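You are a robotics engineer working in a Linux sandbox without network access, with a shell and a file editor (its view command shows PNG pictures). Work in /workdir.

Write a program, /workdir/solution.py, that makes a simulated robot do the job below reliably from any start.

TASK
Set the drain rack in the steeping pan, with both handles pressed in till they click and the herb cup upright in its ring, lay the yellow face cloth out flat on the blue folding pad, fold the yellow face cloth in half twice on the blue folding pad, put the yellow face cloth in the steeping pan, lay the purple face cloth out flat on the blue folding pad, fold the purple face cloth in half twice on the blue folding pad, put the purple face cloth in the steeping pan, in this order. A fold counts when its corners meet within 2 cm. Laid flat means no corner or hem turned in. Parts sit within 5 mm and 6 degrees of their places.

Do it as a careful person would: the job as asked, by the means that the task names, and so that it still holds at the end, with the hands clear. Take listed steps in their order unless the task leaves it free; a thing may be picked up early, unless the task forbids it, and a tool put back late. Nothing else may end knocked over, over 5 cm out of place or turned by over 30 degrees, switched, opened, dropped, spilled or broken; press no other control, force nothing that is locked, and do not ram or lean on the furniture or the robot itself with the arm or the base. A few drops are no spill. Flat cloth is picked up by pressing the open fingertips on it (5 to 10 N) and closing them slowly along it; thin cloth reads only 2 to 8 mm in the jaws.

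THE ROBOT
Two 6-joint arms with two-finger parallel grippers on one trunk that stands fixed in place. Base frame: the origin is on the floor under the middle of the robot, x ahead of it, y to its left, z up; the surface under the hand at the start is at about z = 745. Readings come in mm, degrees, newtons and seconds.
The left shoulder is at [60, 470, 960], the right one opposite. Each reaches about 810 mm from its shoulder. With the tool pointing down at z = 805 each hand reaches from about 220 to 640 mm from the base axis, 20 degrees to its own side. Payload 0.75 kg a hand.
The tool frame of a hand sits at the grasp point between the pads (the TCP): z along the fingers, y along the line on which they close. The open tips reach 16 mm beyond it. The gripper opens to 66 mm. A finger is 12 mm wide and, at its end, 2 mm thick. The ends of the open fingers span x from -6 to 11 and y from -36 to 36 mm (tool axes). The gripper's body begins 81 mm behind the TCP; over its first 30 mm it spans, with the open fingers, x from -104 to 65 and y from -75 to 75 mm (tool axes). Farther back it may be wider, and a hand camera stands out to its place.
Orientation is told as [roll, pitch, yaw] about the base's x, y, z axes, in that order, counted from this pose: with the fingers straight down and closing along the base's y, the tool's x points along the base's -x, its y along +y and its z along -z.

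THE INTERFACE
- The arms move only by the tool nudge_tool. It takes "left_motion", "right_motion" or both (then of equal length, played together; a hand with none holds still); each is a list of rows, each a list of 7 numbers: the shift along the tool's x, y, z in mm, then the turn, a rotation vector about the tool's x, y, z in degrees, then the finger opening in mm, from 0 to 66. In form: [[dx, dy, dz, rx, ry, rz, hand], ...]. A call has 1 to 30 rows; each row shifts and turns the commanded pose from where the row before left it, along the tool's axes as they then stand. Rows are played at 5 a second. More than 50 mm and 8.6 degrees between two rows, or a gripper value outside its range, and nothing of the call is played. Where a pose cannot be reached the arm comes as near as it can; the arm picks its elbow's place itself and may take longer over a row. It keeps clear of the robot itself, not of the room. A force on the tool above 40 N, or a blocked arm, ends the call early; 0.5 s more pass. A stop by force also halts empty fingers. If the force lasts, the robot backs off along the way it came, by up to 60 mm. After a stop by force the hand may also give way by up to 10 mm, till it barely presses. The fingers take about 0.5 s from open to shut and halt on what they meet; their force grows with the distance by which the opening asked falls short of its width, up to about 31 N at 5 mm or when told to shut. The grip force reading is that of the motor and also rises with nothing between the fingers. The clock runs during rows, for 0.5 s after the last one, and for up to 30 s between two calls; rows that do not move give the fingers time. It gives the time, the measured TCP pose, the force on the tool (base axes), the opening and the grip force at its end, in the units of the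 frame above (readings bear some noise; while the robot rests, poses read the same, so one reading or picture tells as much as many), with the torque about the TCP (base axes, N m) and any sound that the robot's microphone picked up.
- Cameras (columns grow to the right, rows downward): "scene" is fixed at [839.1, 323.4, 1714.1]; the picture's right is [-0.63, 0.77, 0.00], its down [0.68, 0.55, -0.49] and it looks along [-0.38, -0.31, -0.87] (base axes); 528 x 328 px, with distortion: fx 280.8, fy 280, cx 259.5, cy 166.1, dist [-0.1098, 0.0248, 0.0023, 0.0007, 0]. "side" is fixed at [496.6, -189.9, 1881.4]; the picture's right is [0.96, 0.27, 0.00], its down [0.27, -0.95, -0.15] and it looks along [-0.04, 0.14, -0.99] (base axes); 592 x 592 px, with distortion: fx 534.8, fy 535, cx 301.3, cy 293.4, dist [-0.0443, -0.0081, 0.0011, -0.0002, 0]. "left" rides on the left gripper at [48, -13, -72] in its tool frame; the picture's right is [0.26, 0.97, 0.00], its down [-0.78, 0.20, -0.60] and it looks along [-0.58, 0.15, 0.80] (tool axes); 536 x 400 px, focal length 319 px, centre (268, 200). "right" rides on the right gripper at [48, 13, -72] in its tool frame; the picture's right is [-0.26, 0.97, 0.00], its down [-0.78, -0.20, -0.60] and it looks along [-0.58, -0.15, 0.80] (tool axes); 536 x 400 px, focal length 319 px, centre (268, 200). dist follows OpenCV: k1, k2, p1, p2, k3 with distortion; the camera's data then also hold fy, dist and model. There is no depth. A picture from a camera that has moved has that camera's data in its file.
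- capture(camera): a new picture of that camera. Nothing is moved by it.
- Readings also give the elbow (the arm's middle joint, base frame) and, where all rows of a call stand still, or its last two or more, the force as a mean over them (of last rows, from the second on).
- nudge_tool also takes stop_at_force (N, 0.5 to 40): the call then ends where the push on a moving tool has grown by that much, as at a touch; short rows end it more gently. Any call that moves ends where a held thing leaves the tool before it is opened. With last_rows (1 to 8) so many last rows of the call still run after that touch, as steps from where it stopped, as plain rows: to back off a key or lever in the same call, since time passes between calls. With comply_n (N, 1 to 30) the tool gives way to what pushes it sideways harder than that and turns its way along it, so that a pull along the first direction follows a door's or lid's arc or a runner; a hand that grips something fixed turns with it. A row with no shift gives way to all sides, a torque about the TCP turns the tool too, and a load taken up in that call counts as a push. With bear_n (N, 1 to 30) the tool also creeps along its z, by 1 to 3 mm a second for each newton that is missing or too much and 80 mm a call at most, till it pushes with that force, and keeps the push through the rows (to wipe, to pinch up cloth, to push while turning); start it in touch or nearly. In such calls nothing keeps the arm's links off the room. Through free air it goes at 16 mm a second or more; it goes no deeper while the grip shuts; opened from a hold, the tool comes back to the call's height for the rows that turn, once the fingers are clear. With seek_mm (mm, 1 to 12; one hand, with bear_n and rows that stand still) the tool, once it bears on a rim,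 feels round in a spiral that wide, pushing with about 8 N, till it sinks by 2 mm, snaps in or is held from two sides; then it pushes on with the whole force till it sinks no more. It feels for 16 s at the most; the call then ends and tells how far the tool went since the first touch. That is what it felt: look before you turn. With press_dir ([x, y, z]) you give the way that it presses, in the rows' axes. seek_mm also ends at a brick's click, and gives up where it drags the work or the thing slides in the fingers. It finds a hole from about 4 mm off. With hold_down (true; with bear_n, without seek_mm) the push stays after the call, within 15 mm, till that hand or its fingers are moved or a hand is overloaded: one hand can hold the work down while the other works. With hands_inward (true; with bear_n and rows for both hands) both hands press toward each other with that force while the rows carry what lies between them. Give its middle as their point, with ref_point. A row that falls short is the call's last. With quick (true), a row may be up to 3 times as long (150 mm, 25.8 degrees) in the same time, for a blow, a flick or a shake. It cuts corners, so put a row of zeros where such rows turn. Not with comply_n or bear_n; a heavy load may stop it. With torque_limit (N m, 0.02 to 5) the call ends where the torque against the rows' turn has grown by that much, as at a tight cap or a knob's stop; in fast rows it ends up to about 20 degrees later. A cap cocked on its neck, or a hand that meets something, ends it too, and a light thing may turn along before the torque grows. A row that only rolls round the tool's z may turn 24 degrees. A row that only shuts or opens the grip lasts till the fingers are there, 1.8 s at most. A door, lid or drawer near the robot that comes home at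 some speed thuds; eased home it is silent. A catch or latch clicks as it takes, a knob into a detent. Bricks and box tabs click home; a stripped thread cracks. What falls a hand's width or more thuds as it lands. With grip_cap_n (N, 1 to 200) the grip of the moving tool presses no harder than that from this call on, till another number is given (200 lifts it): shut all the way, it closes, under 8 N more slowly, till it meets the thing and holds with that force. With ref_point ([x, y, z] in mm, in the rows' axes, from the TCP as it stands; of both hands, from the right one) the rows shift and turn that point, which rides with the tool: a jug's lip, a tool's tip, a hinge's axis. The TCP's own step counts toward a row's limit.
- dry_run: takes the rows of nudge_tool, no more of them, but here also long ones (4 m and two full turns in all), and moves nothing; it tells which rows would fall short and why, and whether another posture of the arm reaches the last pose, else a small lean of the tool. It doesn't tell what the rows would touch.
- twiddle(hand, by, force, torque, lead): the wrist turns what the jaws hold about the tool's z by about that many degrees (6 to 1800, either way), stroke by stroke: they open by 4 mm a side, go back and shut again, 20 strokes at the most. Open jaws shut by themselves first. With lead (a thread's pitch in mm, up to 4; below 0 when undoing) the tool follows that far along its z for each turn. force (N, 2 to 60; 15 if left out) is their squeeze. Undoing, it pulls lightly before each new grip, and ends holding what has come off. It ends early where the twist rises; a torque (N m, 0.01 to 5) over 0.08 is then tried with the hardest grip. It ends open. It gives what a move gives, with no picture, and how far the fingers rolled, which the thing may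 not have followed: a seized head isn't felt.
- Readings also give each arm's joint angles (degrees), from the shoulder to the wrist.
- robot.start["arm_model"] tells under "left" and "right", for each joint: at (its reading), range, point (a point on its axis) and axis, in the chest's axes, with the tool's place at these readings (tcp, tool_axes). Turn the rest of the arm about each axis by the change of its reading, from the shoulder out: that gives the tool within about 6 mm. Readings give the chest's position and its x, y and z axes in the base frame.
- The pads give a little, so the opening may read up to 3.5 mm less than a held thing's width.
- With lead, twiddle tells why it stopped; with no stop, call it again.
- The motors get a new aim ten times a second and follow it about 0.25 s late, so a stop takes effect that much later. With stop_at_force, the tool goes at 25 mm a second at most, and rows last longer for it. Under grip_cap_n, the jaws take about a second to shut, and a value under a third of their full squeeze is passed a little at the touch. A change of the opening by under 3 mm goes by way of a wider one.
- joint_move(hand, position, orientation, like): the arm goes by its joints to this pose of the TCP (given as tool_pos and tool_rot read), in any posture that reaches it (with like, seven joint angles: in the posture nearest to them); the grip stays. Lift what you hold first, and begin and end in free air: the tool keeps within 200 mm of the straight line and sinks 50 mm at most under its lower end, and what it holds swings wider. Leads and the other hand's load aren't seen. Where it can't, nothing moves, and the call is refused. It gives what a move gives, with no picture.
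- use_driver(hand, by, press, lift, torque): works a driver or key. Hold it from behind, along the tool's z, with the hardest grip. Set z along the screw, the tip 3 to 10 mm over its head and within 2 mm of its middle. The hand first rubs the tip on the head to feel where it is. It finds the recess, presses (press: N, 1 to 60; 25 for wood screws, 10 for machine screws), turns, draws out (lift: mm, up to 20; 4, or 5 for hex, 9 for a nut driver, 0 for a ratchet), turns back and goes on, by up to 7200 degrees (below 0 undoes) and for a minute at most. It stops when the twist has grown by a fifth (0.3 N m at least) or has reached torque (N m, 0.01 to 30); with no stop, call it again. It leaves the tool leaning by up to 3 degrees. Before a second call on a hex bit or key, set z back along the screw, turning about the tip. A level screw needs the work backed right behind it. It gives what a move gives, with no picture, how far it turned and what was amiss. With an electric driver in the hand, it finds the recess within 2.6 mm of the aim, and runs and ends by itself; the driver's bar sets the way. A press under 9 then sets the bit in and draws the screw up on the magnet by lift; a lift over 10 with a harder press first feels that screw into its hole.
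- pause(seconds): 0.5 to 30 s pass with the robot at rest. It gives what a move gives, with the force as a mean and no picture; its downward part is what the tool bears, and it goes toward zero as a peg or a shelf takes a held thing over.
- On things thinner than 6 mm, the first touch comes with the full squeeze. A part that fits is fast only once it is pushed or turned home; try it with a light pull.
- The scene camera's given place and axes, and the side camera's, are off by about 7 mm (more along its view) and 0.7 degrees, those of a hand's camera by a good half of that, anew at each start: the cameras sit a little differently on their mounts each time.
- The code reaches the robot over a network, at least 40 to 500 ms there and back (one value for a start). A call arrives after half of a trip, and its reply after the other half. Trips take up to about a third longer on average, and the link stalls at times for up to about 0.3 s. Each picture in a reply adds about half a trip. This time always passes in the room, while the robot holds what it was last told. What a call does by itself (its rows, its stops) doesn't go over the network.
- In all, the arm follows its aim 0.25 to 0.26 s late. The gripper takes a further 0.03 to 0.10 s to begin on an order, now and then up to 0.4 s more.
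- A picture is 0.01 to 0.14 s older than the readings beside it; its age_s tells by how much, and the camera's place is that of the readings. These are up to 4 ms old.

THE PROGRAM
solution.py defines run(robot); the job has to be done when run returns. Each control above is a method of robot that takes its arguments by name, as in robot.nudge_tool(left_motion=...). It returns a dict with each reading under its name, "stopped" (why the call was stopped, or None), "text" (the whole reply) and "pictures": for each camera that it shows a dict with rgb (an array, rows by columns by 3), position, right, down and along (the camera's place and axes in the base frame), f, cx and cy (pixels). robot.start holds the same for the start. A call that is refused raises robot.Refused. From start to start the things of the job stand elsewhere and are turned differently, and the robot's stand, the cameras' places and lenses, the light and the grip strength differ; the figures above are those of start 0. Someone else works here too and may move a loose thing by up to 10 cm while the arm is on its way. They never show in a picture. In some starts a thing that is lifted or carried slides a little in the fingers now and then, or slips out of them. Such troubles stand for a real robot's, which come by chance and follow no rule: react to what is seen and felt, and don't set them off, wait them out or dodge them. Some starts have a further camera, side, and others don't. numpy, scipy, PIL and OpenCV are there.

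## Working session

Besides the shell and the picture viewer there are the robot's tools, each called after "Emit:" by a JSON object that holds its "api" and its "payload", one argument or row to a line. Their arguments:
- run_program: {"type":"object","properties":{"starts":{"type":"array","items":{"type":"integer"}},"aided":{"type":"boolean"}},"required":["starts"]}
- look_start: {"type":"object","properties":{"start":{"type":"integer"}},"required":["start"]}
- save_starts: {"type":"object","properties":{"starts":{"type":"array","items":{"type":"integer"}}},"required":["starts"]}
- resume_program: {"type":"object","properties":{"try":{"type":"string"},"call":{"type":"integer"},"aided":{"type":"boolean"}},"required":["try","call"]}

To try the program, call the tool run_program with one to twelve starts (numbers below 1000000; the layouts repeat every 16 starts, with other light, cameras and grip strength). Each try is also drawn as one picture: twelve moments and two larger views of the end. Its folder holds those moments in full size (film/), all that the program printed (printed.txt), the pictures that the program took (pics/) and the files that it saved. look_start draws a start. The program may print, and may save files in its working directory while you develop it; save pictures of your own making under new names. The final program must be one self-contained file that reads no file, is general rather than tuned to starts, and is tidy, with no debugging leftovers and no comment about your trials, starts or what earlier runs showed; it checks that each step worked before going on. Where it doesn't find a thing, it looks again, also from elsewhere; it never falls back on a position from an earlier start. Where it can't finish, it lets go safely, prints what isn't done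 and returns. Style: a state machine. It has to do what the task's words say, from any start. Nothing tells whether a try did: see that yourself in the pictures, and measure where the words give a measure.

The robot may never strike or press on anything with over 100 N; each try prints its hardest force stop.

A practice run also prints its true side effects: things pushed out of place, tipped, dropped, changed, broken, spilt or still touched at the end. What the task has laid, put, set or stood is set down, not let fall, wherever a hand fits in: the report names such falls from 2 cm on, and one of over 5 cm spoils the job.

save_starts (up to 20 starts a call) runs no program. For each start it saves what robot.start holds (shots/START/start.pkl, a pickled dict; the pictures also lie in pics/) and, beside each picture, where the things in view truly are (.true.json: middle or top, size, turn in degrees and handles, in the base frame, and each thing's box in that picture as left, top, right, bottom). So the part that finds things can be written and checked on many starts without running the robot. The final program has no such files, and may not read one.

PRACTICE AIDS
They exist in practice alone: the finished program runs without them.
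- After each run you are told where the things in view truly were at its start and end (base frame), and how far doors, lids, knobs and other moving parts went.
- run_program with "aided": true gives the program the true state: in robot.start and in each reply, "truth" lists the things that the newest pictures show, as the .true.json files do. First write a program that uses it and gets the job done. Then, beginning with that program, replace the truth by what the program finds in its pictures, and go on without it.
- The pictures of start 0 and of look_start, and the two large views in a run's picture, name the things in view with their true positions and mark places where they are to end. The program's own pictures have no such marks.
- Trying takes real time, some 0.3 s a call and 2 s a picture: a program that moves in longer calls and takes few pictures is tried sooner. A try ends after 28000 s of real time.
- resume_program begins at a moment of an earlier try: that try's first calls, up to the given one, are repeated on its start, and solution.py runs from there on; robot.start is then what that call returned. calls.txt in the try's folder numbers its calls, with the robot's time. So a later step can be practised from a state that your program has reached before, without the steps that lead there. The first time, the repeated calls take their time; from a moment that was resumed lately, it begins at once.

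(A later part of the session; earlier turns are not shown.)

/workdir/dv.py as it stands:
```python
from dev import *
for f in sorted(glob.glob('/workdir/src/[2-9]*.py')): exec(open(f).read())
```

```bash
cd /workdir && sed -n 208,245p src/75_cloth.py; cat src/25_body.py
```

```text
        body.travel(ways, speed=200, spin=38, opening=plans[0].span)
        body.travel({plan.hand: [plan.pose.shifted(UP * high)] for plan in plans}, speed=60, free=False)
        aims = {}
        for plan in plans:
            off = plan.hand.tips - plan.spot
            top = max(min(self.ground(plan.spot) - PAD_Z, 0), off[2] - high - 3)
            aims[plan.hand] = plan.pose.shifted(UP * top - off * (0.5, 0.5, 0) * (top <= 0))
        for share in (1.0, 0.7, 0.4):
            self.bear_down(aims, {plan.hand: plan.press * share for plan in plans})
            self.pressed = {plan.hand: (plan.hand.tips - plan.spot, plan.hand.force) for plan in plans}
            steps = [*np.linspace(1, 0, round(max(hand.asked for hand in aims) / 5.5) + 2)[1:], 0, 0]
            if not body.play({hand: [hand.row_to(hand.command.shifted(-0.1 * UP), width) for width in np.multiply(steps, hand.asked)] for hand in aims}):
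                break
            for hand in aims:
                hand.asked, aims[hand] = hand.opening, hand.pose
        else:
            body.grip(aims, 0, 1.0)
        self.shut_at = {hand: hand.tips for hand in aims}
        body.travel({hand: [hand.pose.shifted(UP * 22)] for hand in aims}, speed=70, free=False, ease=False)
        self.misses = 0 if all(map(holds, aims)) else self.misses + 1
        if self.misses:
            raise Setback("the pinch caught no cloth")
        self.layered = False

    def carry(self, ways, **options):
        """Move with the cloth; a stop that leaves it in the fingers is tried once more."""
        if self.body.travel(ways, **options) and all(map(holds, ways)):
            ahead = min(int(np.argmin([norm(pose.p - hand.pose.p) for pose in way])) for hand, way in ways.items())
            self.body.travel({hand: way[ahead:] for hand, way in ways.items()}, **dict(options, speed=70, spin=20))
        if not all(map(holds, ways)):
            raise Setback("the cloth slipped out of the fingers")

    def let_go(self, exits, width=58.0):
        """Open the hands and rise. An exit tells the level way to leave by, and which finger stays: 1 the rear one, -1 the front one."""
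        rows, widths = {}, np.linspace(0, width, 5)[1:]
        for hand, (way, still) in exits.items():
            closing = hand.pose.R[:, 1] * np.sign(hand.pose.R[:, 1] @ way) * still
            poses = [hand.pose.shifted(closing * max(each - hand.opening, 0) / 2 + UP * 0.2 * step) for step, each in enumerate(widths)]


# ---------------------------------------------------------------- moving

OPEN = 66.0
FINGER_TIP = vec(7.7, 33.4, 17.0)
TIP_MIDDLE = vec(3.5, 0.0, 16.5)
FRICTION = vec(0.18, 1.15, 0.62, 0.2, 0.33, 0.28)
LONGEST = 582.0


class Hand:
    """One arm: what it reads, what it was told, and where it truly is."""

    def __init__(self, side, start):
        self.side = side
        self.sign = 1 if side == "left" else -1
        self.shoulder = vec(*start["arm_model"][side]["point"][1]) + start["chest position"]
        self.errors = np.zeros(len(ERROR_SPREAD))
        self.friction = FRICTION.copy()
        self.droop = vec(0, -0.25, -0.1, 0, 0.05, 0)
        self.way = np.zeros(6)
        self.take(start)
        self.command = self.reading
        self.mount = self.reading.inverse() @ Picture(start["pictures"][side]).pose
        self.asked = min(self.opening, OPEN)
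        self.goal = self.pose

    def take(self, reply):
        angles = Rotation.from_euler("xyz", reply[self.side + "_tool_rot"], degrees=True)
        self.reading = Pose(reply[self.side + "_tool_pos"], angles.as_matrix() @ FINGERS_DOWN)
        self.opening = float(reply[self.side + "_opening"])
        self.force = vec(*reply.get(self.side + "_mean force", reply[self.side + "_ft_force"]))

    @property
    def pose(self):
        return true_tool(self.shoulder, self.reading, self.errors)

    def reading_for(self, pose):
        reading = pose
        for _ in range(4):
            found = true_tool(self.shoulder, reading, self.errors)
            reading = Pose(reading.p + pose.p - found.p, pose.R @ found.R.T @ reading.R)
        return reading

    def stretch(self, pose):
        """How far the wrist would be from the shoulder."""
        return norm(pose.p - HAND_LENGTH * pose.R[:, 2] - self.shoulder)

    def margin(self, pose):
        """How far a pose lies inside what the arm does with ease, in mm or degrees; below zero it lies outside."""
        points, axes = arm_frames(self.shoulder, pose)
        bend = angle_about(axes[4], axes[3], axes[5])
        return min(LONGEST - self.stretch(pose), norm((points[3] - self.shoulder)[:2]) - 150, bend - 20, 118 - bend,
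                   120 - abs(angle_about(axes[3], axes[1], axes[4])), 160 - abs(angle_about(axes[5], axes[4], pose.R[:, 1])))

    def balls(self, pose=None):
        """Rows of centre and radius that together enclose the arm."""
        pose = pose or self.pose
        shoulder, _, elbow, wrist = arm_frames(self.shoulder, pose)[0][:4]
        links = np.vstack([np.linspace(shoulder, elbow, 8), np.linspace(elbow, wrist, 8), np.linspace(wrist, pose.p, 7)[:4]])
        half = self.opening / 2
        gripper = np.array([(2, side * (half + flare), z, radius) for side in (-1, 1)
                            for flare, z, radius in ((1, 11, 9), (7, 0, 12), (12, -15, 17), (17, -35, 24), (10, -65, 36))]
                           + [(48, 0, -72, 36), (-70, 0, -96, 42), (0, 45, -96, 42), (0, -45, -96, 42)])
        return np.vstack([np.column_stack([links, np.full(len(links), 52.0)]),
                          np.column_stack([pose.apply(gripper[:, :3]), gripper[:, 3]])])

    @property
    def tips(self):
        return self.pose.apply(TIP_MIDDLE)

    def within_reach(self, pose):
        """The pose, drawn level toward the shoulder as far as the arm is too short for it."""
        wrist = pose.p - HAND_LENGTH * pose.R[:, 2] - self.shoulder
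        excess = norm(wrist[:2]) - math.sqrt(max((LONGEST + 3) ** 2 - wrist[2] ** 2, 0))
        return pose.shifted(-max(excess, 0) * unit(wrist * (1, 1, 0)))

    def between(self, a, b, count):
        """Poses from one to another; the tool swings about the upright the way that its wrist can go."""
        facings = [bearing(np.cross(pose.R[:, 1], UP)) for pose in (a, b)]
        outward = [bearing(pose.p - self.shoulder) for pose in (a, b)]
        swing = wrap(facings[1] - outward[1]) - wrap(facings[0] - outward[0]) + wrap(outward[1] - outward[0])
        unswung = Pose(b.p, turn(-UP * swing) @ b.R)
        poses = [(a.toward(unswung, share), share) for share in np.linspace(0, 1, count + 1)[1:]]
        return [Pose(pose.p, turn(UP * swing * share) @ pose.R) for pose, share in poses]

    def row_to(self, command, opening):
        step = self.command.inverse() @ command
        shift, spin = step.p, rotvec(step.R)
        shift, spin = shift * min(1, 49.5 / max(norm(shift), 1)), spin * min(1, 8.5 / max(norm(spin), 1))
        self.command = self.command @ Pose(shift, turn(spin))
        self.asked = float(np.clip(opening, 0, OPEN))
        return [*map(float, shift), *map(float, spin), self.asked]

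    def commands(self, poses, ease):
        """Commands that lead each joint by its friction, and at last let it rest where it is wanted."""
        result, before = [], self.reading
        for pose in poses:
            wanted = self.reading_for(pose)
            steps = joint_steps(self.shoulder, before, wanted)
            if np.abs(steps).max() > 0.02 or not result:
                self.way = np.clip(steps / 0.08, -1, 1)
            result.append(swung(self.shoulder, wanted, self.droop + self.friction * self.way))
            before = wanted
        self.goal = poses[-1]
        return result + ([result[-1], swung(self.shoulder, before, self.droop)] if ease else [])

    def learn(self):
        """After a free move, correct each joint's lead by what it fell short."""
        short = np.clip(joint_steps(self.shoulder, self.reading, self.reading_for(self.goal)), -1, 1)
        self.droop = np.clip(self.droop + 0.4 * short, -2.5, 2.5)
        self.friction = np.clip(self.friction + 0.3 * short * self.way, 0.3 * FRICTION, 2 * FRICTION)

    def aim(self, point, lean, toward=0.0, twist=0.0):
        """Tool axes at a point: leant away from the shoulder, that lean swung by toward, the tool turned by twist."""
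        outward = bearing(point - self.shoulder)
        return turn(heading(outward + toward + 90) * -lean) @ turn(UP * (outward + twist)) @ FINGERS_DOWN

    def viewpoint(self, point, distance, lean=0.0, toward=0.0, twist=0.0):
        """A pose from which the camera sees a point between the fingertips, leant more if the arm is too short."""
        sight = unit(TIP_MIDDLE - self.mount.p)
        while True:
            R = self.aim(point, lean, toward, twist)
            pose = Pose(point - R @ (self.mount.p + sight * distance), R)
            if self.stretch(pose) < LONGEST - 10 or lean > 60:
                return pose
            lean, toward = lean + 2, toward * 0.95


class Body:
    """Both arms and the cameras."""

    def __init__(self, robot):
        self.robot = robot
        self.left, self.right = Hand("left", robot.start), Hand("right", robot.start)
        self.hands = (self.left, self.right)
        self.fixed = [name for name in ("scene", "side") if name in robot.start["pictures"]]
        self.heard = ""

    def gap(self, poses):
        """The room left between the arms when they take these poses."""
        a, b = (hand.balls(poses.get(hand)) for hand in self.hands)
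        return float((np.linalg.norm(a[:, None, :3] - b[:, :3], axis=2) - a[:, 3:] - b[:, 3]).min())

    def other(self, hand):
        return self.right if hand is self.left else self.left

    def play(self, rows, **options):
        """Play rows for each hand named; tells why they were stopped, if they were."""
        for first in range(0, len(next(iter(rows.values()))), 30):
            motions = {hand.side + "_motion": part[first:first + 30] for hand, part in rows.items()}
            reply = self.robot.nudge_tool(**motions, **options)
            self.heard += reply["text"]
            for hand in self.hands:
                hand.take(reply)
                if hand.side + " hand out of reach" in reply["text"]:
                    hand.command = swung(hand.shoulder, hand.reading, hand.droop + 0.5 * hand.friction * hand.way)
                    hand.goal = hand.pose
            if reply["stopped"]:
                for hand in rows:
                    hand.command, hand.goal = hand.reading, hand.pose
                return reply["stopped"]
        return None

    def travel(self, ways, speed=170.0, spin=30.0, opening=None, ease=True, free=True, **options):
        """Lead each hand through its poses; the hands keep in step."""
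        starts = {hand: hand.pose for hand in ways}
        tracks = {hand: [] for hand in ways}
        for leg in range(max(map(len, ways.values()))):
            ends = {hand: way[min(leg, len(way) - 1)] for hand, way in ways.items()}
            seconds = 0.2
            for hand in ways:
                first = hand.between(starts[hand], ends[hand], 4)[0]
                seconds = max(seconds, 4 * norm(first.p - starts[hand].p) / speed,
                              4 * norm(rotvec(first.R @ starts[hand].R.T)) / spin)
            for hand in ways:
                tracks[hand] += map(hand.within_reach, hand.between(starts[hand], ends[hand], math.ceil(5 * seconds)))
            starts = ends
        rows = {hand: [hand.row_to(command, hand.asked if opening is None else opening)
                       for command in hand.commands(track, ease)] for hand, track in tracks.items()}
        stopped = self.play(rows, **options)
        if ease and free and not stopped:
            for hand in ways:
                hand.learn()
        return stopped

    def go(self, hand, *poses, **options):
        return self.travel({hand: poses}, **options)

    def settle(self, goals, within=1.0, tries=3):
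        """Repeat the last bit of a free move until the hands are where they should be."""
        for _ in range(tries):
            off = {hand: [pose] for hand, pose in goals.items() if norm((hand.pose.p - pose.p) * (1, 1, 0.3)) > within}
            if not off:
                break
            self.travel(off)

    def reset(self, hand, pose):
        """Go to a pose in free air by the joints, which also tells the command exactly."""
        command = hand.reading_for(pose)
        angles = Rotation.from_matrix(command.R @ FINGERS_DOWN).as_euler("xyz", degrees=True)
        reply = self.robot.joint_move(hand=hand.side, position=command.p.tolist(), orientation=angles.tolist())
        for each in self.hands:
            each.take(reply)
        hand.command, hand.goal = (hand.reading, hand.pose) if reply["stopped"] else (command, pose)

    def grip(self, hands, opening, seconds=0.2, **options):
        count = max(1, round(5 * seconds))
        return self.play({hand: [hand.row_to(hand.command, width) for width in np.linspace(hand.asked, opening, count + 1)[1:]]
                          for hand in hands}, **options)

    def look(self, source):
        """A new picture from a hand or a fixed camera, placed in the true frame."""
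        if isinstance(source, str):
            picture = Picture(self.robot.capture(camera=source)["pictures"][source])
            picture.tool = None
        else:
            picture = Picture(self.robot.capture(camera=source.side)["pictures"][source.side])
            source.reading = picture.reading = picture.pose @ source.mount.inverse()
            picture.tool, picture.opening = source.pose, source.opening
            picture.pose = picture.tool @ true_mount(source.mount, source.errors)
        picture.balls = np.vstack([hand.balls() for hand in self.hands if hand is not source])
        return picture
```

```bash
cd /workdir && cat src/70_cloth_vision.py; cat src/10_base.py; cat src/35_colour.py
```

```text
# ---------------------------------------------------------------- seeing a cloth

TOP_VIEW = Chart(vec(530, 0), vec(340, 720), 2.0)
CLOTH_Z = PAD_Z + 2
SIDE = 277.0


def robot_mask(picture):
    """The pixels that the robot's arms and fingers may cover."""
    mask = np.zeros(picture.rgb.shape[:2], np.uint8) if picture.tool is None else finger_mask(picture).astype(np.uint8)
    for *centre, radius in picture.balls:
        ray = centre - picture.pose.p
        if ray @ picture.pose.R[:, 2] > radius:
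            across = Rotation.align_vectors([unit(ray)], [UP])[0].apply(circle(np.zeros(3), radius, 12))
            cv2.fillConvexPoly(mask, np.clip(picture.project(centre + across), -3000, 3000).astype(np.int32), 1)
    return mask > 0


def colour_field(picture, colour):
    """Above zero where a pixel has the colour, and NaN where the robot hides what is there."""
    field = likeness(cv2.GaussianBlur(picture.rgb, (0, 0), 0.7), colour)
    return np.where(robot_mask(picture) & (field < 0.3), np.nan, field)


def enclosed(points):
    return cv2.contourArea(np.array(points)[:, :2].astype(np.float32))


class Corner:
    """A bend of an outline: where its edges meet, which way it points, and how like a cloth's own corner it is."""

    def __init__(self, rim, index):
        arms = [rim[(index + way * np.arange(3, 21)) % len(rim)] for way in (1, -1)]
        middles = [arm.mean(0) for arm in arms]
        ways = [unit(arm[-7:].mean(0) - arm[:7].mean(0)) for arm in arms]
        meeting = middles[0] + ways[0] * np.linalg.lstsq(np.transpose(ways), middles[1] - middles[0], rcond=1e-3)[0][0]
        bow = max(np.abs(np.cross(arm - middle, way)).max() for arm, middle, way in zip(arms, middles, ways))
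        self.index = index
        self.angle = abs(angle_about(UP, *ways))
        self.outward = -unit(ways[0] + ways[1])
        self.bluntness = np.linalg.norm(rim - meeting, axis=1).min()
        self.point = meeting if self.bluntness < 6 else rim[index]
        self.neatness = math.exp(-((self.angle - 90) / 22) ** 2 - (self.bluntness / 10) ** 2 - (bow / 5) ** 2)


class Patch:
    """The part of the worktop that has a colour in all pictures that show it."""

    def __init__(self, pictures, colour, z=CLOTH_Z):
        points = TOP_VIEW.points(z)
        field = np.fmin.reduce([sample(colour_field(picture, colour), picture.project(points)) for picture in pictures])
        mask = opened(np.nan_to_num(field, nan=-1) > 0, 1)
        mask = ndimage.binary_fill_holes(largest(cv2.morphologyEx(mask.astype(np.uint8), cv2.MORPH_CLOSE, disc(2))))
        self.cells = points[mask]
        self.area = len(self.cells) * TOP_VIEW.step ** 2
        self.unseen = points[mask & ndimage.binary_dilation(np.isnan(field) & ~mask, iterations=2)]
        self.inside = TOP_VIEW.step * (ndimage.distance_transform_edt(mask) - ndimage.distance_transform_edt(~mask))
        self.found = self.area > 2500
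        if self.found:
            self.middle = self.cells.mean(0)
            self.rim = self.trace(mask, z)
            self.corners = [Corner(self.rim, index) for index in self.bends()]

    @staticmethod
    def trace(mask, z):
        """The outline, anticlockwise and in steps of 2 mm."""
        cells = max(cv2.findContours(mask.astype(np.uint8), cv2.RETR_EXTERNAL, cv2.CHAIN_APPROX_NONE)[0], key=len)[::-1, 0]
        xy = ndimage.gaussian_filter1d(TOP_VIEW.place(cells), 1, axis=0, mode="wrap")
        run = np.cumsum(np.linalg.norm(xy - np.roll(xy, 1, 0), axis=1))
        steps = np.arange(0, run[-1], 2.0)
        return np.column_stack([*(np.interp(steps, run, part, period=run[-1]) for part in xy.T), np.full(len(steps), z)])

    def bends(self):
        ahead, back = (np.roll(self.rim, shift, 0) - self.rim for shift in (-13, 13))
        angles = np.degrees(np.arctan2(np.cross(ahead, back)[:, 2], (ahead * back).sum(1))) % 360
        return np.flatnonzero((angles == ndimage.minimum_filter1d(angles, 27, mode="wrap")) & (angles < 150))

    def depth(self, points):
        """How far points lie inside the outline."""
        return np.nan_to_num(sample(self.inside, TOP_VIEW.cell(points)), nan=-99)

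    def stray(self, a, b):
        """How far the outline strays from the straight line between two corners, by the way round that strays less."""
        away = np.abs(np.cross(np.roll(self.rim, -a.index, 0) - a.point, unit(b.point - a.point))[:, 2])
        return min(part.max() for part in np.split(away, [(b.index - a.index) % len(away)]))

    def quad(self):
        """The four corners that span the most of it, anticlockwise from the near right one; None if it has fewer."""
        four = max(itertools.combinations(self.corners, 4), key=lambda four: enclosed([c.point for c in four]), default=None)
        if four is None:
            return None
        first = int(np.argmin([corner.point[0] + corner.point[1] for corner in four]))
        return four[first:] + four[:first]

    def lies_flat(self):
        """True if the outline is a whole square with four sharp corners."""
        quad = self.quad()
        if quad is None or min(corner.neatness for corner in quad) < 0.3:
            return False
        points = np.array([corner.point for corner in quad])
        sides = np.linalg.norm(points - np.roll(points, 1, 0), axis=1)
        return sides.min() > max(0.915 * sides.max(), 0.92 * SIDE) and self.area > 0.955 * SIDE ** 2


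def hanging_length(picture, colour, top):
    """How far a cloth hangs down from the point where it is held."""
    rows, columns = np.nonzero(opened(np.nan_to_num(colour_field(picture, colour), nan=-1) > 0.2, 2))
    if len(rows) < 50:
        return 0.0
    rays = picture.rays(np.column_stack([columns, rows]))
    points = picture.pose.p + rays * ((rays[:, :2] @ (top - picture.pose.p)[:2]) / (rays[:, :2] ** 2).sum(1))[:, None]
    near = np.linalg.norm((points - top)[:, :2], axis=1) < 130
    return float(top[2] - points[near, 2].min(initial=top[2]))


def find_pad(pictures):
    """The pose of the blue pad, or None unless its outline shows whole."""
    patch = Patch(pictures, "blue", PAD_Z)
    if patch.area < 30000:
        return None
    centre, size, angle = cv2.minAreaRect(patch.rim[:, :2].astype(np.float32))
    if np.abs(vec(*size) - PAD_HALF.sum()).max() > 25:
        return None
    return Pose(vec(*centre, PAD_Z), turn(UP * wrap(angle, 90)))
import collections
import enum
import itertools
import math

import cv2
import numpy as np
from scipy import ndimage
from scipy.optimize import least_squares
from scipy.spatial.transform import Rotation

UP = np.array([0.0, 0.0, 1.0])
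FINGERS_DOWN = np.diag([-1.0, 1.0, -1.0])


# ---------------------------------------------------------------- geometry

def vec(*values):
    return np.array(values, float)


def norm(v):
    return float(np.linalg.norm(v))


def unit(v):
    v = np.asarray(v, float)
    return v / max(norm(v), 1e-9)


def level(point, z):
    return vec(point[0], point[1], z)


def heading(degrees):
    return vec(math.cos(math.radians(degrees)), math.sin(math.radians(degrees)), 0.0)


def bearing(v):
    return math.degrees(math.atan2(v[1], v[0]))


def wrap(degrees, period=360.0):
    return (degrees + period / 2) % period - period / 2


def turn(rotvec_degrees):
    return cv2.Rodrigues(np.radians(np.asarray(rotvec_degrees, float)))[0]


def rotvec(matrix):
    return Rotation.from_matrix(matrix).as_rotvec(degrees=True)


class Pose:
    """A rigid placement: position p in mm, and axes in the columns of R."""

    def __init__(self, p, R):
        self.p = np.array(p, float)
        self.R = np.array(R, float)

    def __matmul__(self, other):
        return Pose(self.p + self.R @ other.p, self.R @ other.R)

    def inverse(self):
        return Pose(-self.R.T @ self.p, self.R.T)

    def apply(self, points):
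        return np.asarray(points, float) @ self.R.T + self.p

    def shifted(self, shift):
        return Pose(self.p + shift, self.R)

    def toward(self, other, share):
        return Pose(self.p + share * (other.p - self.p), turn(share * rotvec(other.R @ self.R.T)) @ self.R)


WORLD = Pose(np.zeros(3), np.eye(3))


def tilted(azimuth, lean):
    """Tool axes with the fingers leant from straight down toward an azimuth, closing level across it."""
    return turn(UP * azimuth) @ turn([0, -lean, 0]) @ FINGERS_DOWN


def angle_about(axis, a, b):
    return math.degrees(math.atan2(np.cross(a, b) @ axis, a @ b))


class Picture:
    """An image with its lens and the pose of its camera (x right, y down, z along)."""

    def __init__(self, data):
        self.rgb = np.ascontiguousarray(data["rgb"], np.uint8)
        axes = np.column_stack([data["right"], data["down"], data["along"]])
        self.pose = Pose(data["position"], Rotation.from_matrix(axes).as_matrix())
        self.K = np.array([[data["f"], 0, data["cx"] - 0.5], [0, data.get("fy", data["f"]), data["cy"] - 0.5], [0, 0, 1]])
        self.dist = np.array(data.get("dist", np.zeros(5)), float)

    def project(self, points, pose=None):
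        pose = pose or self.pose
        q = (np.asarray(points, float) - pose.p) @ pose.R
        xy = q[..., :2] / np.maximum(q[..., 2:], 1.0)
        if self.dist.any():
            k1, k2, p1, p2, k3 = self.dist
            x, y = xy[..., 0], xy[..., 1]
            r2 = np.minimum(x * x + y * y, 2.0)
            gain = 1 + r2 * (k1 + r2 * (k2 + r2 * k3))
            xy = np.stack([x * gain + 2 * p1 * x * y + p2 * (r2 + 2 * x * x),
                           y * gain + p1 * (r2 + 2 * y * y) + 2 * p2 * x * y], -1)
        return xy * np.diag(self.K)[:2] + self.K[:2, 2]

    def rays(self, pixels):
        pixels = np.asarray(pixels, float)
        xy = cv2.undistortPoints(pixels.reshape(-1, 1, 2), self.K, self.dist).reshape(pixels.shape)
        return np.concatenate([xy, np.ones(pixels.shape[:-1] + (1,))], -1) @ self.pose.R.T

    def at_height(self, pixels, z):
        rays = self.rays(pixels)
        return self.pose.p + rays * ((z - self.pose.p[2]) / np.minimum(rays[..., 2], -1e-3))[..., None]


# ---------------------------------------------------------------- colours and top views

TABLE_Z, PAD_Z = 745.0, 749.0
PAD_HALF = vec(185.0, 190.0)


def tints(rgb):
    """Red over green and blue over green as logarithms, and the brightness."""
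    rgb = np.asarray(rgb, np.float32) + 3
    return np.log(rgb[..., 0] / rgb[..., 1]), np.log(rgb[..., 2] / rgb[..., 1]), rgb.max(-1) - 3


def likeness(rgb, colour):
    """How surely each pixel has the colour: above zero for yes."""
    red, blue, bright = tints(rgb)
    if colour == "yellow":
        margin = np.minimum((-blue - 0.98) / 0.5, (red + 0.08) / 0.2)
    elif colour == "purple":
        margin = np.minimum((blue - 0.25) / 0.25, (red - 0.12) / 0.25)
    elif colour == "blue":
        margin = np.minimum((blue - red - 0.12) / 0.25, np.minimum(-red - 0.1, blue + 0.12) / 0.12)
    else:
        margin = np.minimum((-red - 0.14) / 0.2, (-blue - 0.4) / 0.2)
    return np.clip(np.minimum(margin, (bright - 14) / 10), -1, 1)


class Chart:
    """A grid of level cells over a part of the table; rows go with y and columns with x."""

    def __init__(self, centre, half, step):
        self.step = step
        self.origin = np.asarray(centre[:2], float) - half
        size = (2 * np.ones(2) * half / step).astype(int) + 1
        self.xy = self.origin + step * np.dstack(np.meshgrid(np.arange(size[0]), np.arange(size[1])))

    def points(self, z):
        return np.dstack([self.xy, np.full(self.xy.shape[:2], z)])

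    def view(self, picture, z):
        return sample(picture.rgb, picture.project(self.points(z)))

    def cell(self, points):
        return (np.asarray(points)[..., :2] - self.origin) / self.step

    def place(self, cells):
        return self.origin + self.step * np.asarray(cells, float)


WORKTOP = Chart(vec(545, 0), vec(325, 700), 4.0)


def largest(mask):
    count, labels, stats, _ = cv2.connectedComponentsWithStats(mask.astype(np.uint8))
    return labels == 1 + np.argmax(stats[1:, 4]) if count > 1 else np.zeros(mask.shape, bool)


def disc(radius):
    return cv2.getStructuringElement(cv2.MORPH_ELLIPSE, (2 * int(radius) + 1,) * 2)


def opened(mask, radius):
    return cv2.morphologyEx(mask.astype(np.uint8), cv2.MORPH_OPEN, disc(radius)) > 0


def rough_pad(picture):
    """The middle of the blue patch on the worktop, or None."""
    blue = opened(likeness(np.nan_to_num(WORKTOP.view(picture, PAD_Z)), "blue") > 0.2, 2)
    blue &= WORKTOP.xy[..., 0] > 265
    patch = largest(cv2.dilate(blue.astype(np.uint8), disc(12))) & blue
    if patch.sum() * WORKTOP.step ** 2 < 15000:
        return None
    xy = WORKTOP.xy[patch]
    return np.append(np.percentile(xy, [1, 99], axis=0).mean(0), PAD_Z)
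```

```bash
cd /workdir && cat exp/hook.py exp/ch.py exp/c9.py; cat ex.sh; cat tmp/d1.py
```

```text
import pickle, time, json, os, sys
_LOG=open('dev.log','w',buffering=1)
def say(*a):
    _LOG.write(' '.join(str(np.round(x,1).tolist() if isinstance(x,(np.ndarray,float,np.floating)) else x) for x in a)+'\n')
class Spy:
    def __init__(self,robot):
        self._r=robot; self.start=robot.start; self.Refused=robot.Refused; self.n=0; self.last=robot.start; self.t0=time.time()
    def __getattr__(self,name):
        def f(**kw):
            r=getattr(self._r,name)(**kw); self.n+=1
            if 'clock' in r: self.last=r
            self.truth=r.get('truth',getattr(self,'truth',None))
            extra=[l for l in r['text'].split('\n') if l!=r.get('stopped') and not l.startswith(('left_','right_','chest','clock','right joints','left joints','taken','stops so far'))]
            if extra or r.get('stopped'): say('   #',self.n,name,r.get('clock'),r.get('stopped'),extra)
            return r
        return f
_look=Body.look; _np=[0]
def _look2(self,source,tag=''):
    p=_look(self,source); _np[0]+=1; p.n=self.robot.n
    os.makedirs('P',exist_ok=True)
    d=dict(rgb=cv2.imencode('.png',p.rgb)[1],p=p.pose.p,R=p.pose.R,K=p.K,dist=p.dist,cam=source if isinstance(source,str) else source.side,tag=tag or getattr(self,'tag',''),truth=self.robot.truth,balls=p.balls,
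           hands={h.side:dict(p=h.pose.p,R=h.pose.R,rp=h.reading.p,rR=h.reading.R,opening=h.opening,errors=h.errors,mp=h.mount.p,mR=h.mount.R) for h in self.hands},clock=self.robot.last['clock'],real=time.time()-self.robot.t0)
    pickle.dump(d,open('P/%04d.pkl'%self.robot.n,'wb'))
    return p
Body.look=_look2
def things(b,name): return [t for t in (b.robot.truth or b.robot.start['truth']) if t['name']==name]
def show(b,h,tag=''):
    say(f'[{b.robot.n}] t={b.robot.last["clock"]} real={time.time()-b.robot.t0:.0f}',tag,h.side,'pos',h.pose.p,'err',h.pose.p-h.goal.p,'F',h.force,'open',h.opening,'ff',b.robot.last[h.side+'_finger_force'])
def full_calib(b):
    for h in b.hands: b.reset(h,parked(h))
    rack=Pose(rough_pad(b.look('scene')),np.eye(3)); S=[]
    for h in (b.right,b.left):
        s,rack=gather_sights(b,h,rack); S+=s; b.go(h,parked(h),speed=200,spin=36)
    t=time.time(); ok=calibrate(b.hands,S); rack=S[-1][1].pose@S[-1][2]; say('calib',ok,len(S),time.time()-t,rack.p,rotvec(rack.R))
    rel=np.array([[ring_relief(p,p.pose@r),ring_relief(p,p.pose@r@HALF_TURN)] for _,p,r in S]); say((rel*100).round().T)
    for h in b.hands: say(h.errors)
    b.sights=S
    return rack if np.nanmedian(rel[:,0])>np.nanmedian(rel[:,1]) else rack@HALF_TURN
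def cloth(b,k):
    return sorted(things(b,'face cloth'),key=lambda t:t['centre'][0])[k]
def tip_pose(point,R): return Pose(point-R@TIP_MIDDLE,R)
def brief(b,names=('drain rack','lifting handle','herb cup','steeping pan')):
    say('   T',' | '.join(f"{t['name'][:6]} {[int(x) for x in t['centre']]} y{t['yaw']:.0f} t{t['tilt']}" for t in (b.robot.truth or []) if t['name'] in names))
def traced(cls,*names):
    for n in names:
        def mk(f,n):
            def g(self,*a,**k):
                b=getattr(self,'body',self); old=getattr(b,'tag',''); b.tag=n; say(f'> {n} [{b.robot.n}] t={b.robot.last["clock"]} real={time.time()-b.robot.t0:.0f}')
                try: return f(self,*a,**k)
                except Setback as e: say('SETBACK',n,e); raise
                finally: b.tag=old
            return g
        setattr(cls,n,mk(getattr(cls,n),n))
def logged(name,fmt=lambda r:r):
    f=globals()[name]
    def g(*a,**k):
        r=f(*a,**k); x=fmt(r); say('   ',name,*(x if isinstance(x,tuple) else (x,))); return r
    globals()[name]=g
def assemble(b,rack):
    A=Assembly(b,rack)
    for _,p,r in b.sights: A.see_rack(p)
    fresh=False; bad=0
    for k in range(10):
        try:
            if not fresh: A.survey(); fresh=True; say(*A.knobs,A.cup,A.pan.p)
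            if not any(A.seated): A.fit_handle()
            elif not A.in_pan: A.set_rack(); say('rack',A.rack.p,rotvec(A.rack.R),'pan',A.pan.p,rotvec(A.pan.R))
            elif not all(A.seated): A.fit_handle()
            else: A.fit_cup(); break
        except Setback as e:
            fresh=False; A.let_go(); bad+=1
            if bad>2: break
    return A
def start_no(): return int(os.getcwd().split('start')[-1])
def tcloth(b,k,cam=None):
    """truth of yellow (0) / purple (1)"""
    if cam: b.look(cam,'truth')
    T=things(b,'face cloth')
    if not hasattr(b,'home'): b.home=[np.array(t['centre']) for t in b.robot.start['truth'] if t['name']=='face cloth']
    if len(T)==2:
        b.home=[np.array(t['centre']) for t in T]; return T[k]
    T=[t for t in T if norm(np.array(t['centre'])-b.home[1-k])>3]
    return T[0] if T else None
def tsay(b,k,cam=None,tag=''):
    t=tcloth(b,k,cam)
    if t is None: say('  C none'); return None
    c=np.array(t['own_corners'])
    say('  C',tag,c.astype(int).tolist(),'sides',np.linalg.norm(c-np.roll(c,-1,0),axis=1).astype(int).tolist(),'open',str(t['lies_open']),'top',t['top_z'])
    return c

def resumed(robot,run):
    """Body for a resumed try: calibration from the earlier run's last picture"""
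    import glob
    n=start_no(); s=pickle.load(open(f'/workdir/shots/{n}/start.pkl','rb'))
    now=robot.start; spy=Spy(robot); spy.start=dict(s,truth=pickle.load(open(sorted(glob.glob(f'/workdir/runs/{run}_start{n}/P/*.pkl'))[0],'rb'))['truth'])
    b=Body(spy); spy.last=now
    e=pickle.load(open(sorted(glob.glob(f'/workdir/runs/{run}_start{n}/P/*.pkl'))[-1],'rb'))
    r=robot.pause(seconds=0.5); spy.last=r
    for h in b.hands:
        h.errors=e['hands'][h.side]['errors']; h.take(r); h.command=h.reading; h.asked=OPEN if h.opening>20 else 0; h.goal=h.pose
    return b

def gap(b):
    A,B=b.left.balls(),b.right.balls()
    return float((np.linalg.norm(A[:,None,:3]-B[None,:,:3],axis=2)-A[:,None,3]-B[None,:,3]).min())
def quiet_assembly(robot):
    traced(Assembly,'survey','fit_handle','set_rack','fit_cup')
    f=Part.in_hand
    def g(self,P,held):
        r=f(self,P,held)
        if r is not held: d=held.inverse()@r; say('   slid',d.p,rotvec(d.R))
        return r
    Part.in_hand=g
    b=Body(Spy(robot)); rack=full_calib(b); A=assemble(b,rack); A.view(A.pan.p); brief(b)
    for h in b.hands: b.reset(h,parked(h))
    say('ASSEMBLED',b.robot.n)
    return b,A
import traceback
K={'yellow':0,'purple':1}
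REC=[{}]
def rec(**k):
    REC[-1].update(k); pickle.dump(REC,open('rec.pkl','wb'))
def truth(W,tag,cam=None):
    b=W.body
    if cam: b.look(cam,tag)
    c=tsay(b,K[W.colour],None,tag); rec(**{tag:c,tag+'_n':b.robot.n}); return c
traced(Laundry,'hang','spread','fold_once','fold_twice','stow','recover','pull_free','stroke')
traced(Assembly,'survey','fit_handle','set_rack','fit_cup')
_ih=Part.in_hand
def _ih2(self,P,held):
    r=_ih(self,P,held)
    if r is not held: d=held.inverse()@r; say('   slid',d.p,rotvec(d.R))
    return r
Part.in_hand=_ih2
_lr=locate_rack
def locate_rack(picture,height,expected=None,trust=5.0):
    r=_lr(picture,height,expected,trust)
    if r is not None and expected is not None and racks_apart(r,expected).max()>6: say('   rack off',picture.n,racks_apart(r,expected),trust)
    return r
_pinch=Laundry.pinch
def pinch2(self,*plans):
    b=self.body; self.pressed={}
    try: _pinch(self,*plans)
    finally:
        for p in plans:
            h=p.hand
            if h in self.pressed:
                say('  P',h.side[0],*(('corner',p.corner.point[:2].astype(int),int(p.corner.angle),'neat',int(10*p.corner.neatness),'hem',int(p.over_hem),'rel',int(wrap(p.azimuth+90-bearing(p.corner.outward),180)),'tab',int(p.tab)) if isinstance(p,CornerPinch) else ('scoop','skew',getattr(p,'skew',0),'roll',getattr(p,'roll',0))),'spot',p.spot[:2],'az',int(p.azimuth),'span',int(p.span),'lean',p.lean,'off',self.pressed[h][0],'F',self.pressed[h][1].round(),'shut',self.shut_at[h]-p.spot,'jaw',h.opening)
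                if b.tag in('fold_once','fold_twice','stow'): rec(**{b.tag+'_P'+h.side[0]:dict(skew=getattr(p,'skew',0),roll=getattr(p,'roll',0),shut=self.shut_at[h],spot=p.spot,jaw=h.opening,F=self.pressed[h][1],off=self.pressed[h][0])})
        if b.tag=='stow': truth(self,b.tag+'_pinched',plans[0].hand)
Laundry.pinch=pinch2
_lg=Laundry.let_go
def lg2(self,hands,*a):
    b=self.body
    if b.tag in('fold_once','fold_twice','stow','spread'):
        for h in hands:
            tilt=int(np.degrees(np.arccos(-h.pose.R[2,2])))
            say('  E',h.side[0],h.tips,'err',h.pose.p-h.goal.p,'F',h.force.round(),'way',int(norm(hands[h][0])),'tilt',tilt,h.opening)
            if b.tag!='spread': rec(**{b.tag+'_E'+h.side[0]:dict(tips=h.tips,err=h.pose.p-h.goal.p,tilt=tilt,jaw=h.opening)})
        if b.tag=='stow': truth(self,b.tag+'_held',h)
    _lg(self,hands,*a)
Laundry.let_go=lg2
_find=Swatch.find
def find2(self,P,g,ax):
    r=_find(self,P,g,ax); say('  SW',round(self.score,2),r); REC[-1].setdefault('sw',[]).append((self.score,r,g))
    if CUR[0].body.tag=='fold_twice': truth(CUR[0],'mid')
    return r
Swatch.find=find2
CUR=[None]
_insp=Laundry.inspect
def insp2(W,*a):
    CUR[0]=W; b=W.body; p=_insp(W,*a); q=p.quad()
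    say(f'I [{b.robot.n}]',b.tag or '-','area',int(100*p.area/SIDE**2),'flat',p.lies_flat(),'unseen',len(p.unseen),q and [c.point[:2].astype(int).tolist() for c in q],q and [int(10*c.neatness) for c in q]); tsay(b,K[W.colour])
    t=tcloth(b,K[W.colour]); W.true=t and np.array(t['own_corners'])
    REC[-1].setdefault('looks',[]).append(dict(state=b.state,n=[x.n for x in W.pictures.values()],true=W.true,quad=q and np.array([c.point for c in q]),area=p.area/SIDE**2,t=t)); rec()
    return p
Laundry.inspect=insp2
_step=Job.step
def step2(J,state):
    b=J.body; b.state=b.tag=state.name
    if state is State.FOLD_ONCE:
        W=J.laundry; last=REC[-1]['looks'][-1]; c=W.true
        if c is not None:
            far=np.argsort(-c[:,0])[:2]; near=np.argsort(c[:,0])[:2]
            W.ix=[near[np.argmin(c[near,1])],far[np.argmin(c[far,1])],far[np.argmax(c[far,1])],near[np.argmax(c[near,1])]]
            W.off=np.append(np.median((c[W.ix]-last['quad'])[:,:2],0),0)
        REC.append(dict(colour=W.colour,start=start_no(),pad=W.pad.p,ix=getattr(W,'ix',None),off=getattr(W,'off',None),looks=[last],moves=J.visits[State.LAY_OUT],shelf=W.shelf.p,v=variant(W))); say('== cloth',W.colour,REC[-1]['v'])
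    if state is State.FIND_PAD: brief(b); say('ASSEMBLED',b.robot.n)
    if state in(State.STOW,State.CHECK_CLOTH): rec(**{'other_'+state.name:np.array((tcloth(b,1-K[J.laundry.colour],b.fixed[-1]) or {}).get('own_corners',0))})
    if time.time()-b.robot.t0>LIMIT: say('TIME UP'); return State.DONE
    try: r=_step(J,state)
    except Exception: say(traceback.format_exc()[-600:]); r=J.recover(state)
    if r is not state: say('STATE',r.name,b.robot.n)
    return r
Job.step=step2
LIMIT=2400
def variant(W): return {}
def print(*a): say('PRINT',*a)
def run(robot):
    J=Job(Spy(robot)); J.run(); J.body.look(J.body.fixed[-1],'end'); brief(J.body); say('END',J.body.robot.last['clock'])
DICE=np.random.default_rng(start_no() if 'start' in os.getcwd() else 0)
pick=lambda c:c[DICE.integers(len(c))]
def variant(W):
    v=dict(st_share=pick((.15,.25)),st_gap=pick((6,12)),st_roll=pick((24,29))); v['st_carry']=v['st_lay']=pick((0,12,24)); W.__dict__.update(v); return v
def true_corners(W): return W.true[W.ix]-W.off
_stroke=Laundry.stroke
def stroke2(W,S,layers):
    v=dict(k_press=pick((2.5,4,6)),k_inset=pick((20,34)),k_open=pick((0,18))); W.__dict__.update(v); W.stroked={}
    try: _stroke(W,S,layers)
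    finally:
        for h,L in W.stroked.items(): say('  K',h.side[0],v,'want',S[h][2][:2],'z',L[0][0][2]-PAD_Z,*[x for p,F in L for x in((p-L[0][0]).round(),F.round())])
        REC[-1]['looks'][-1]['stroke']=dict(v=v,**{h.side[0]:dict(want=S[h][2],path=L) for h,L in W.stroked.items()}); rec()
Laundry.stroke=stroke2
def even_hem(J):
    W=J.laundry; W.inspect(350); g=W.first_gaps(); c=true_corners(W); W.corners=list(c); REC[-1]['looks'][-1]['gaps']=g
    W.gaps=gaps=np.array([W.axes@(c[1]-c[0]),W.axes@(c[2]-c[3])]); say('  GAPS',g,'true',gaps)
    if np.abs(gaps).max()>50: return J.start_over('fold 1 failed')
    e=gaps-HEM_SHIFT
    if J.strokes and (np.abs(e).max()<4.5 or J.strokes>=4): return State.FOLD_TWICE
    if not J.strokes and np.abs(e).max()<9: e=e+DICE.uniform(-12,12,2)
    J.strokes+=1; W.even_hem(e); return State.EVEN_HEM
def even_corners(J):
    W=J.laundry; W.inspect(350); REC[-1]['looks'][-1]['gap2']=W.second_gap(); c=true_corners(W)
    s=np.linalg.norm(c[:,None,:2]-c[None,:,:2],axis=2).max(); e=level(c[2]+c[3]-c[0]-c[1],0)/2; say('  SPREAD',s,'e',e,(c-c[1])[:,:2].round())
    if s>60: return J.start_over('fold 2 failed')
    if J.strokes and (np.abs(e).max()<3.5 or J.strokes>=4): return State.STOW
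    if not J.strokes and np.abs(e).max()<7: e=e+level(DICE.uniform(-10,10,2),0)
    J.strokes+=1; W.stroke({J.body.right:(c[3],W.axes,-e)},4); return State.EVEN_CORNERS
Job.even_hem,Job.even_corners=even_hem,even_corners
LIMIT=2000
#!/bin/bash
cat src/[1-8]*.py exp/hook.py "$@" > solution.py; python3 -m py_compile solution.py; date
from dv import *
import pickle,sys
def cycles(run):
    for f in sorted(glob.glob(f'runs/{run}_*/rec.pkl')):
        d=f.split('/')[1]
        for r in pickle.load(open(f,'rb'))[1:]:
            if len(r['looks'])<2 or r['ix'] is None: continue
            r['dir']=d; L=r['looks']; r['P']=lambda l,d=d:pics(d,min(l['n']),max(l['n']))
            r['flat']=r['P'](L[0]); r['close']=pics(d,max(L[0]['n'])+1,max(L[0]['n'])+4)[:2]
            q=L[0]['quad']; lw=unit(q[3]+q[2]-q[0]-q[1]); r['axes']=np.array([-np.cross(UP,lw),lw]); r['q']=q
            yield r
def swatches(r):
    q=r['q']; return {k:Swatch(r['flat']+r['close'],r['colour'],q[k],np.array([unit(q[j]-q[k]) for j in (k^1,3-k)])) for k in (1,2,3)}
```

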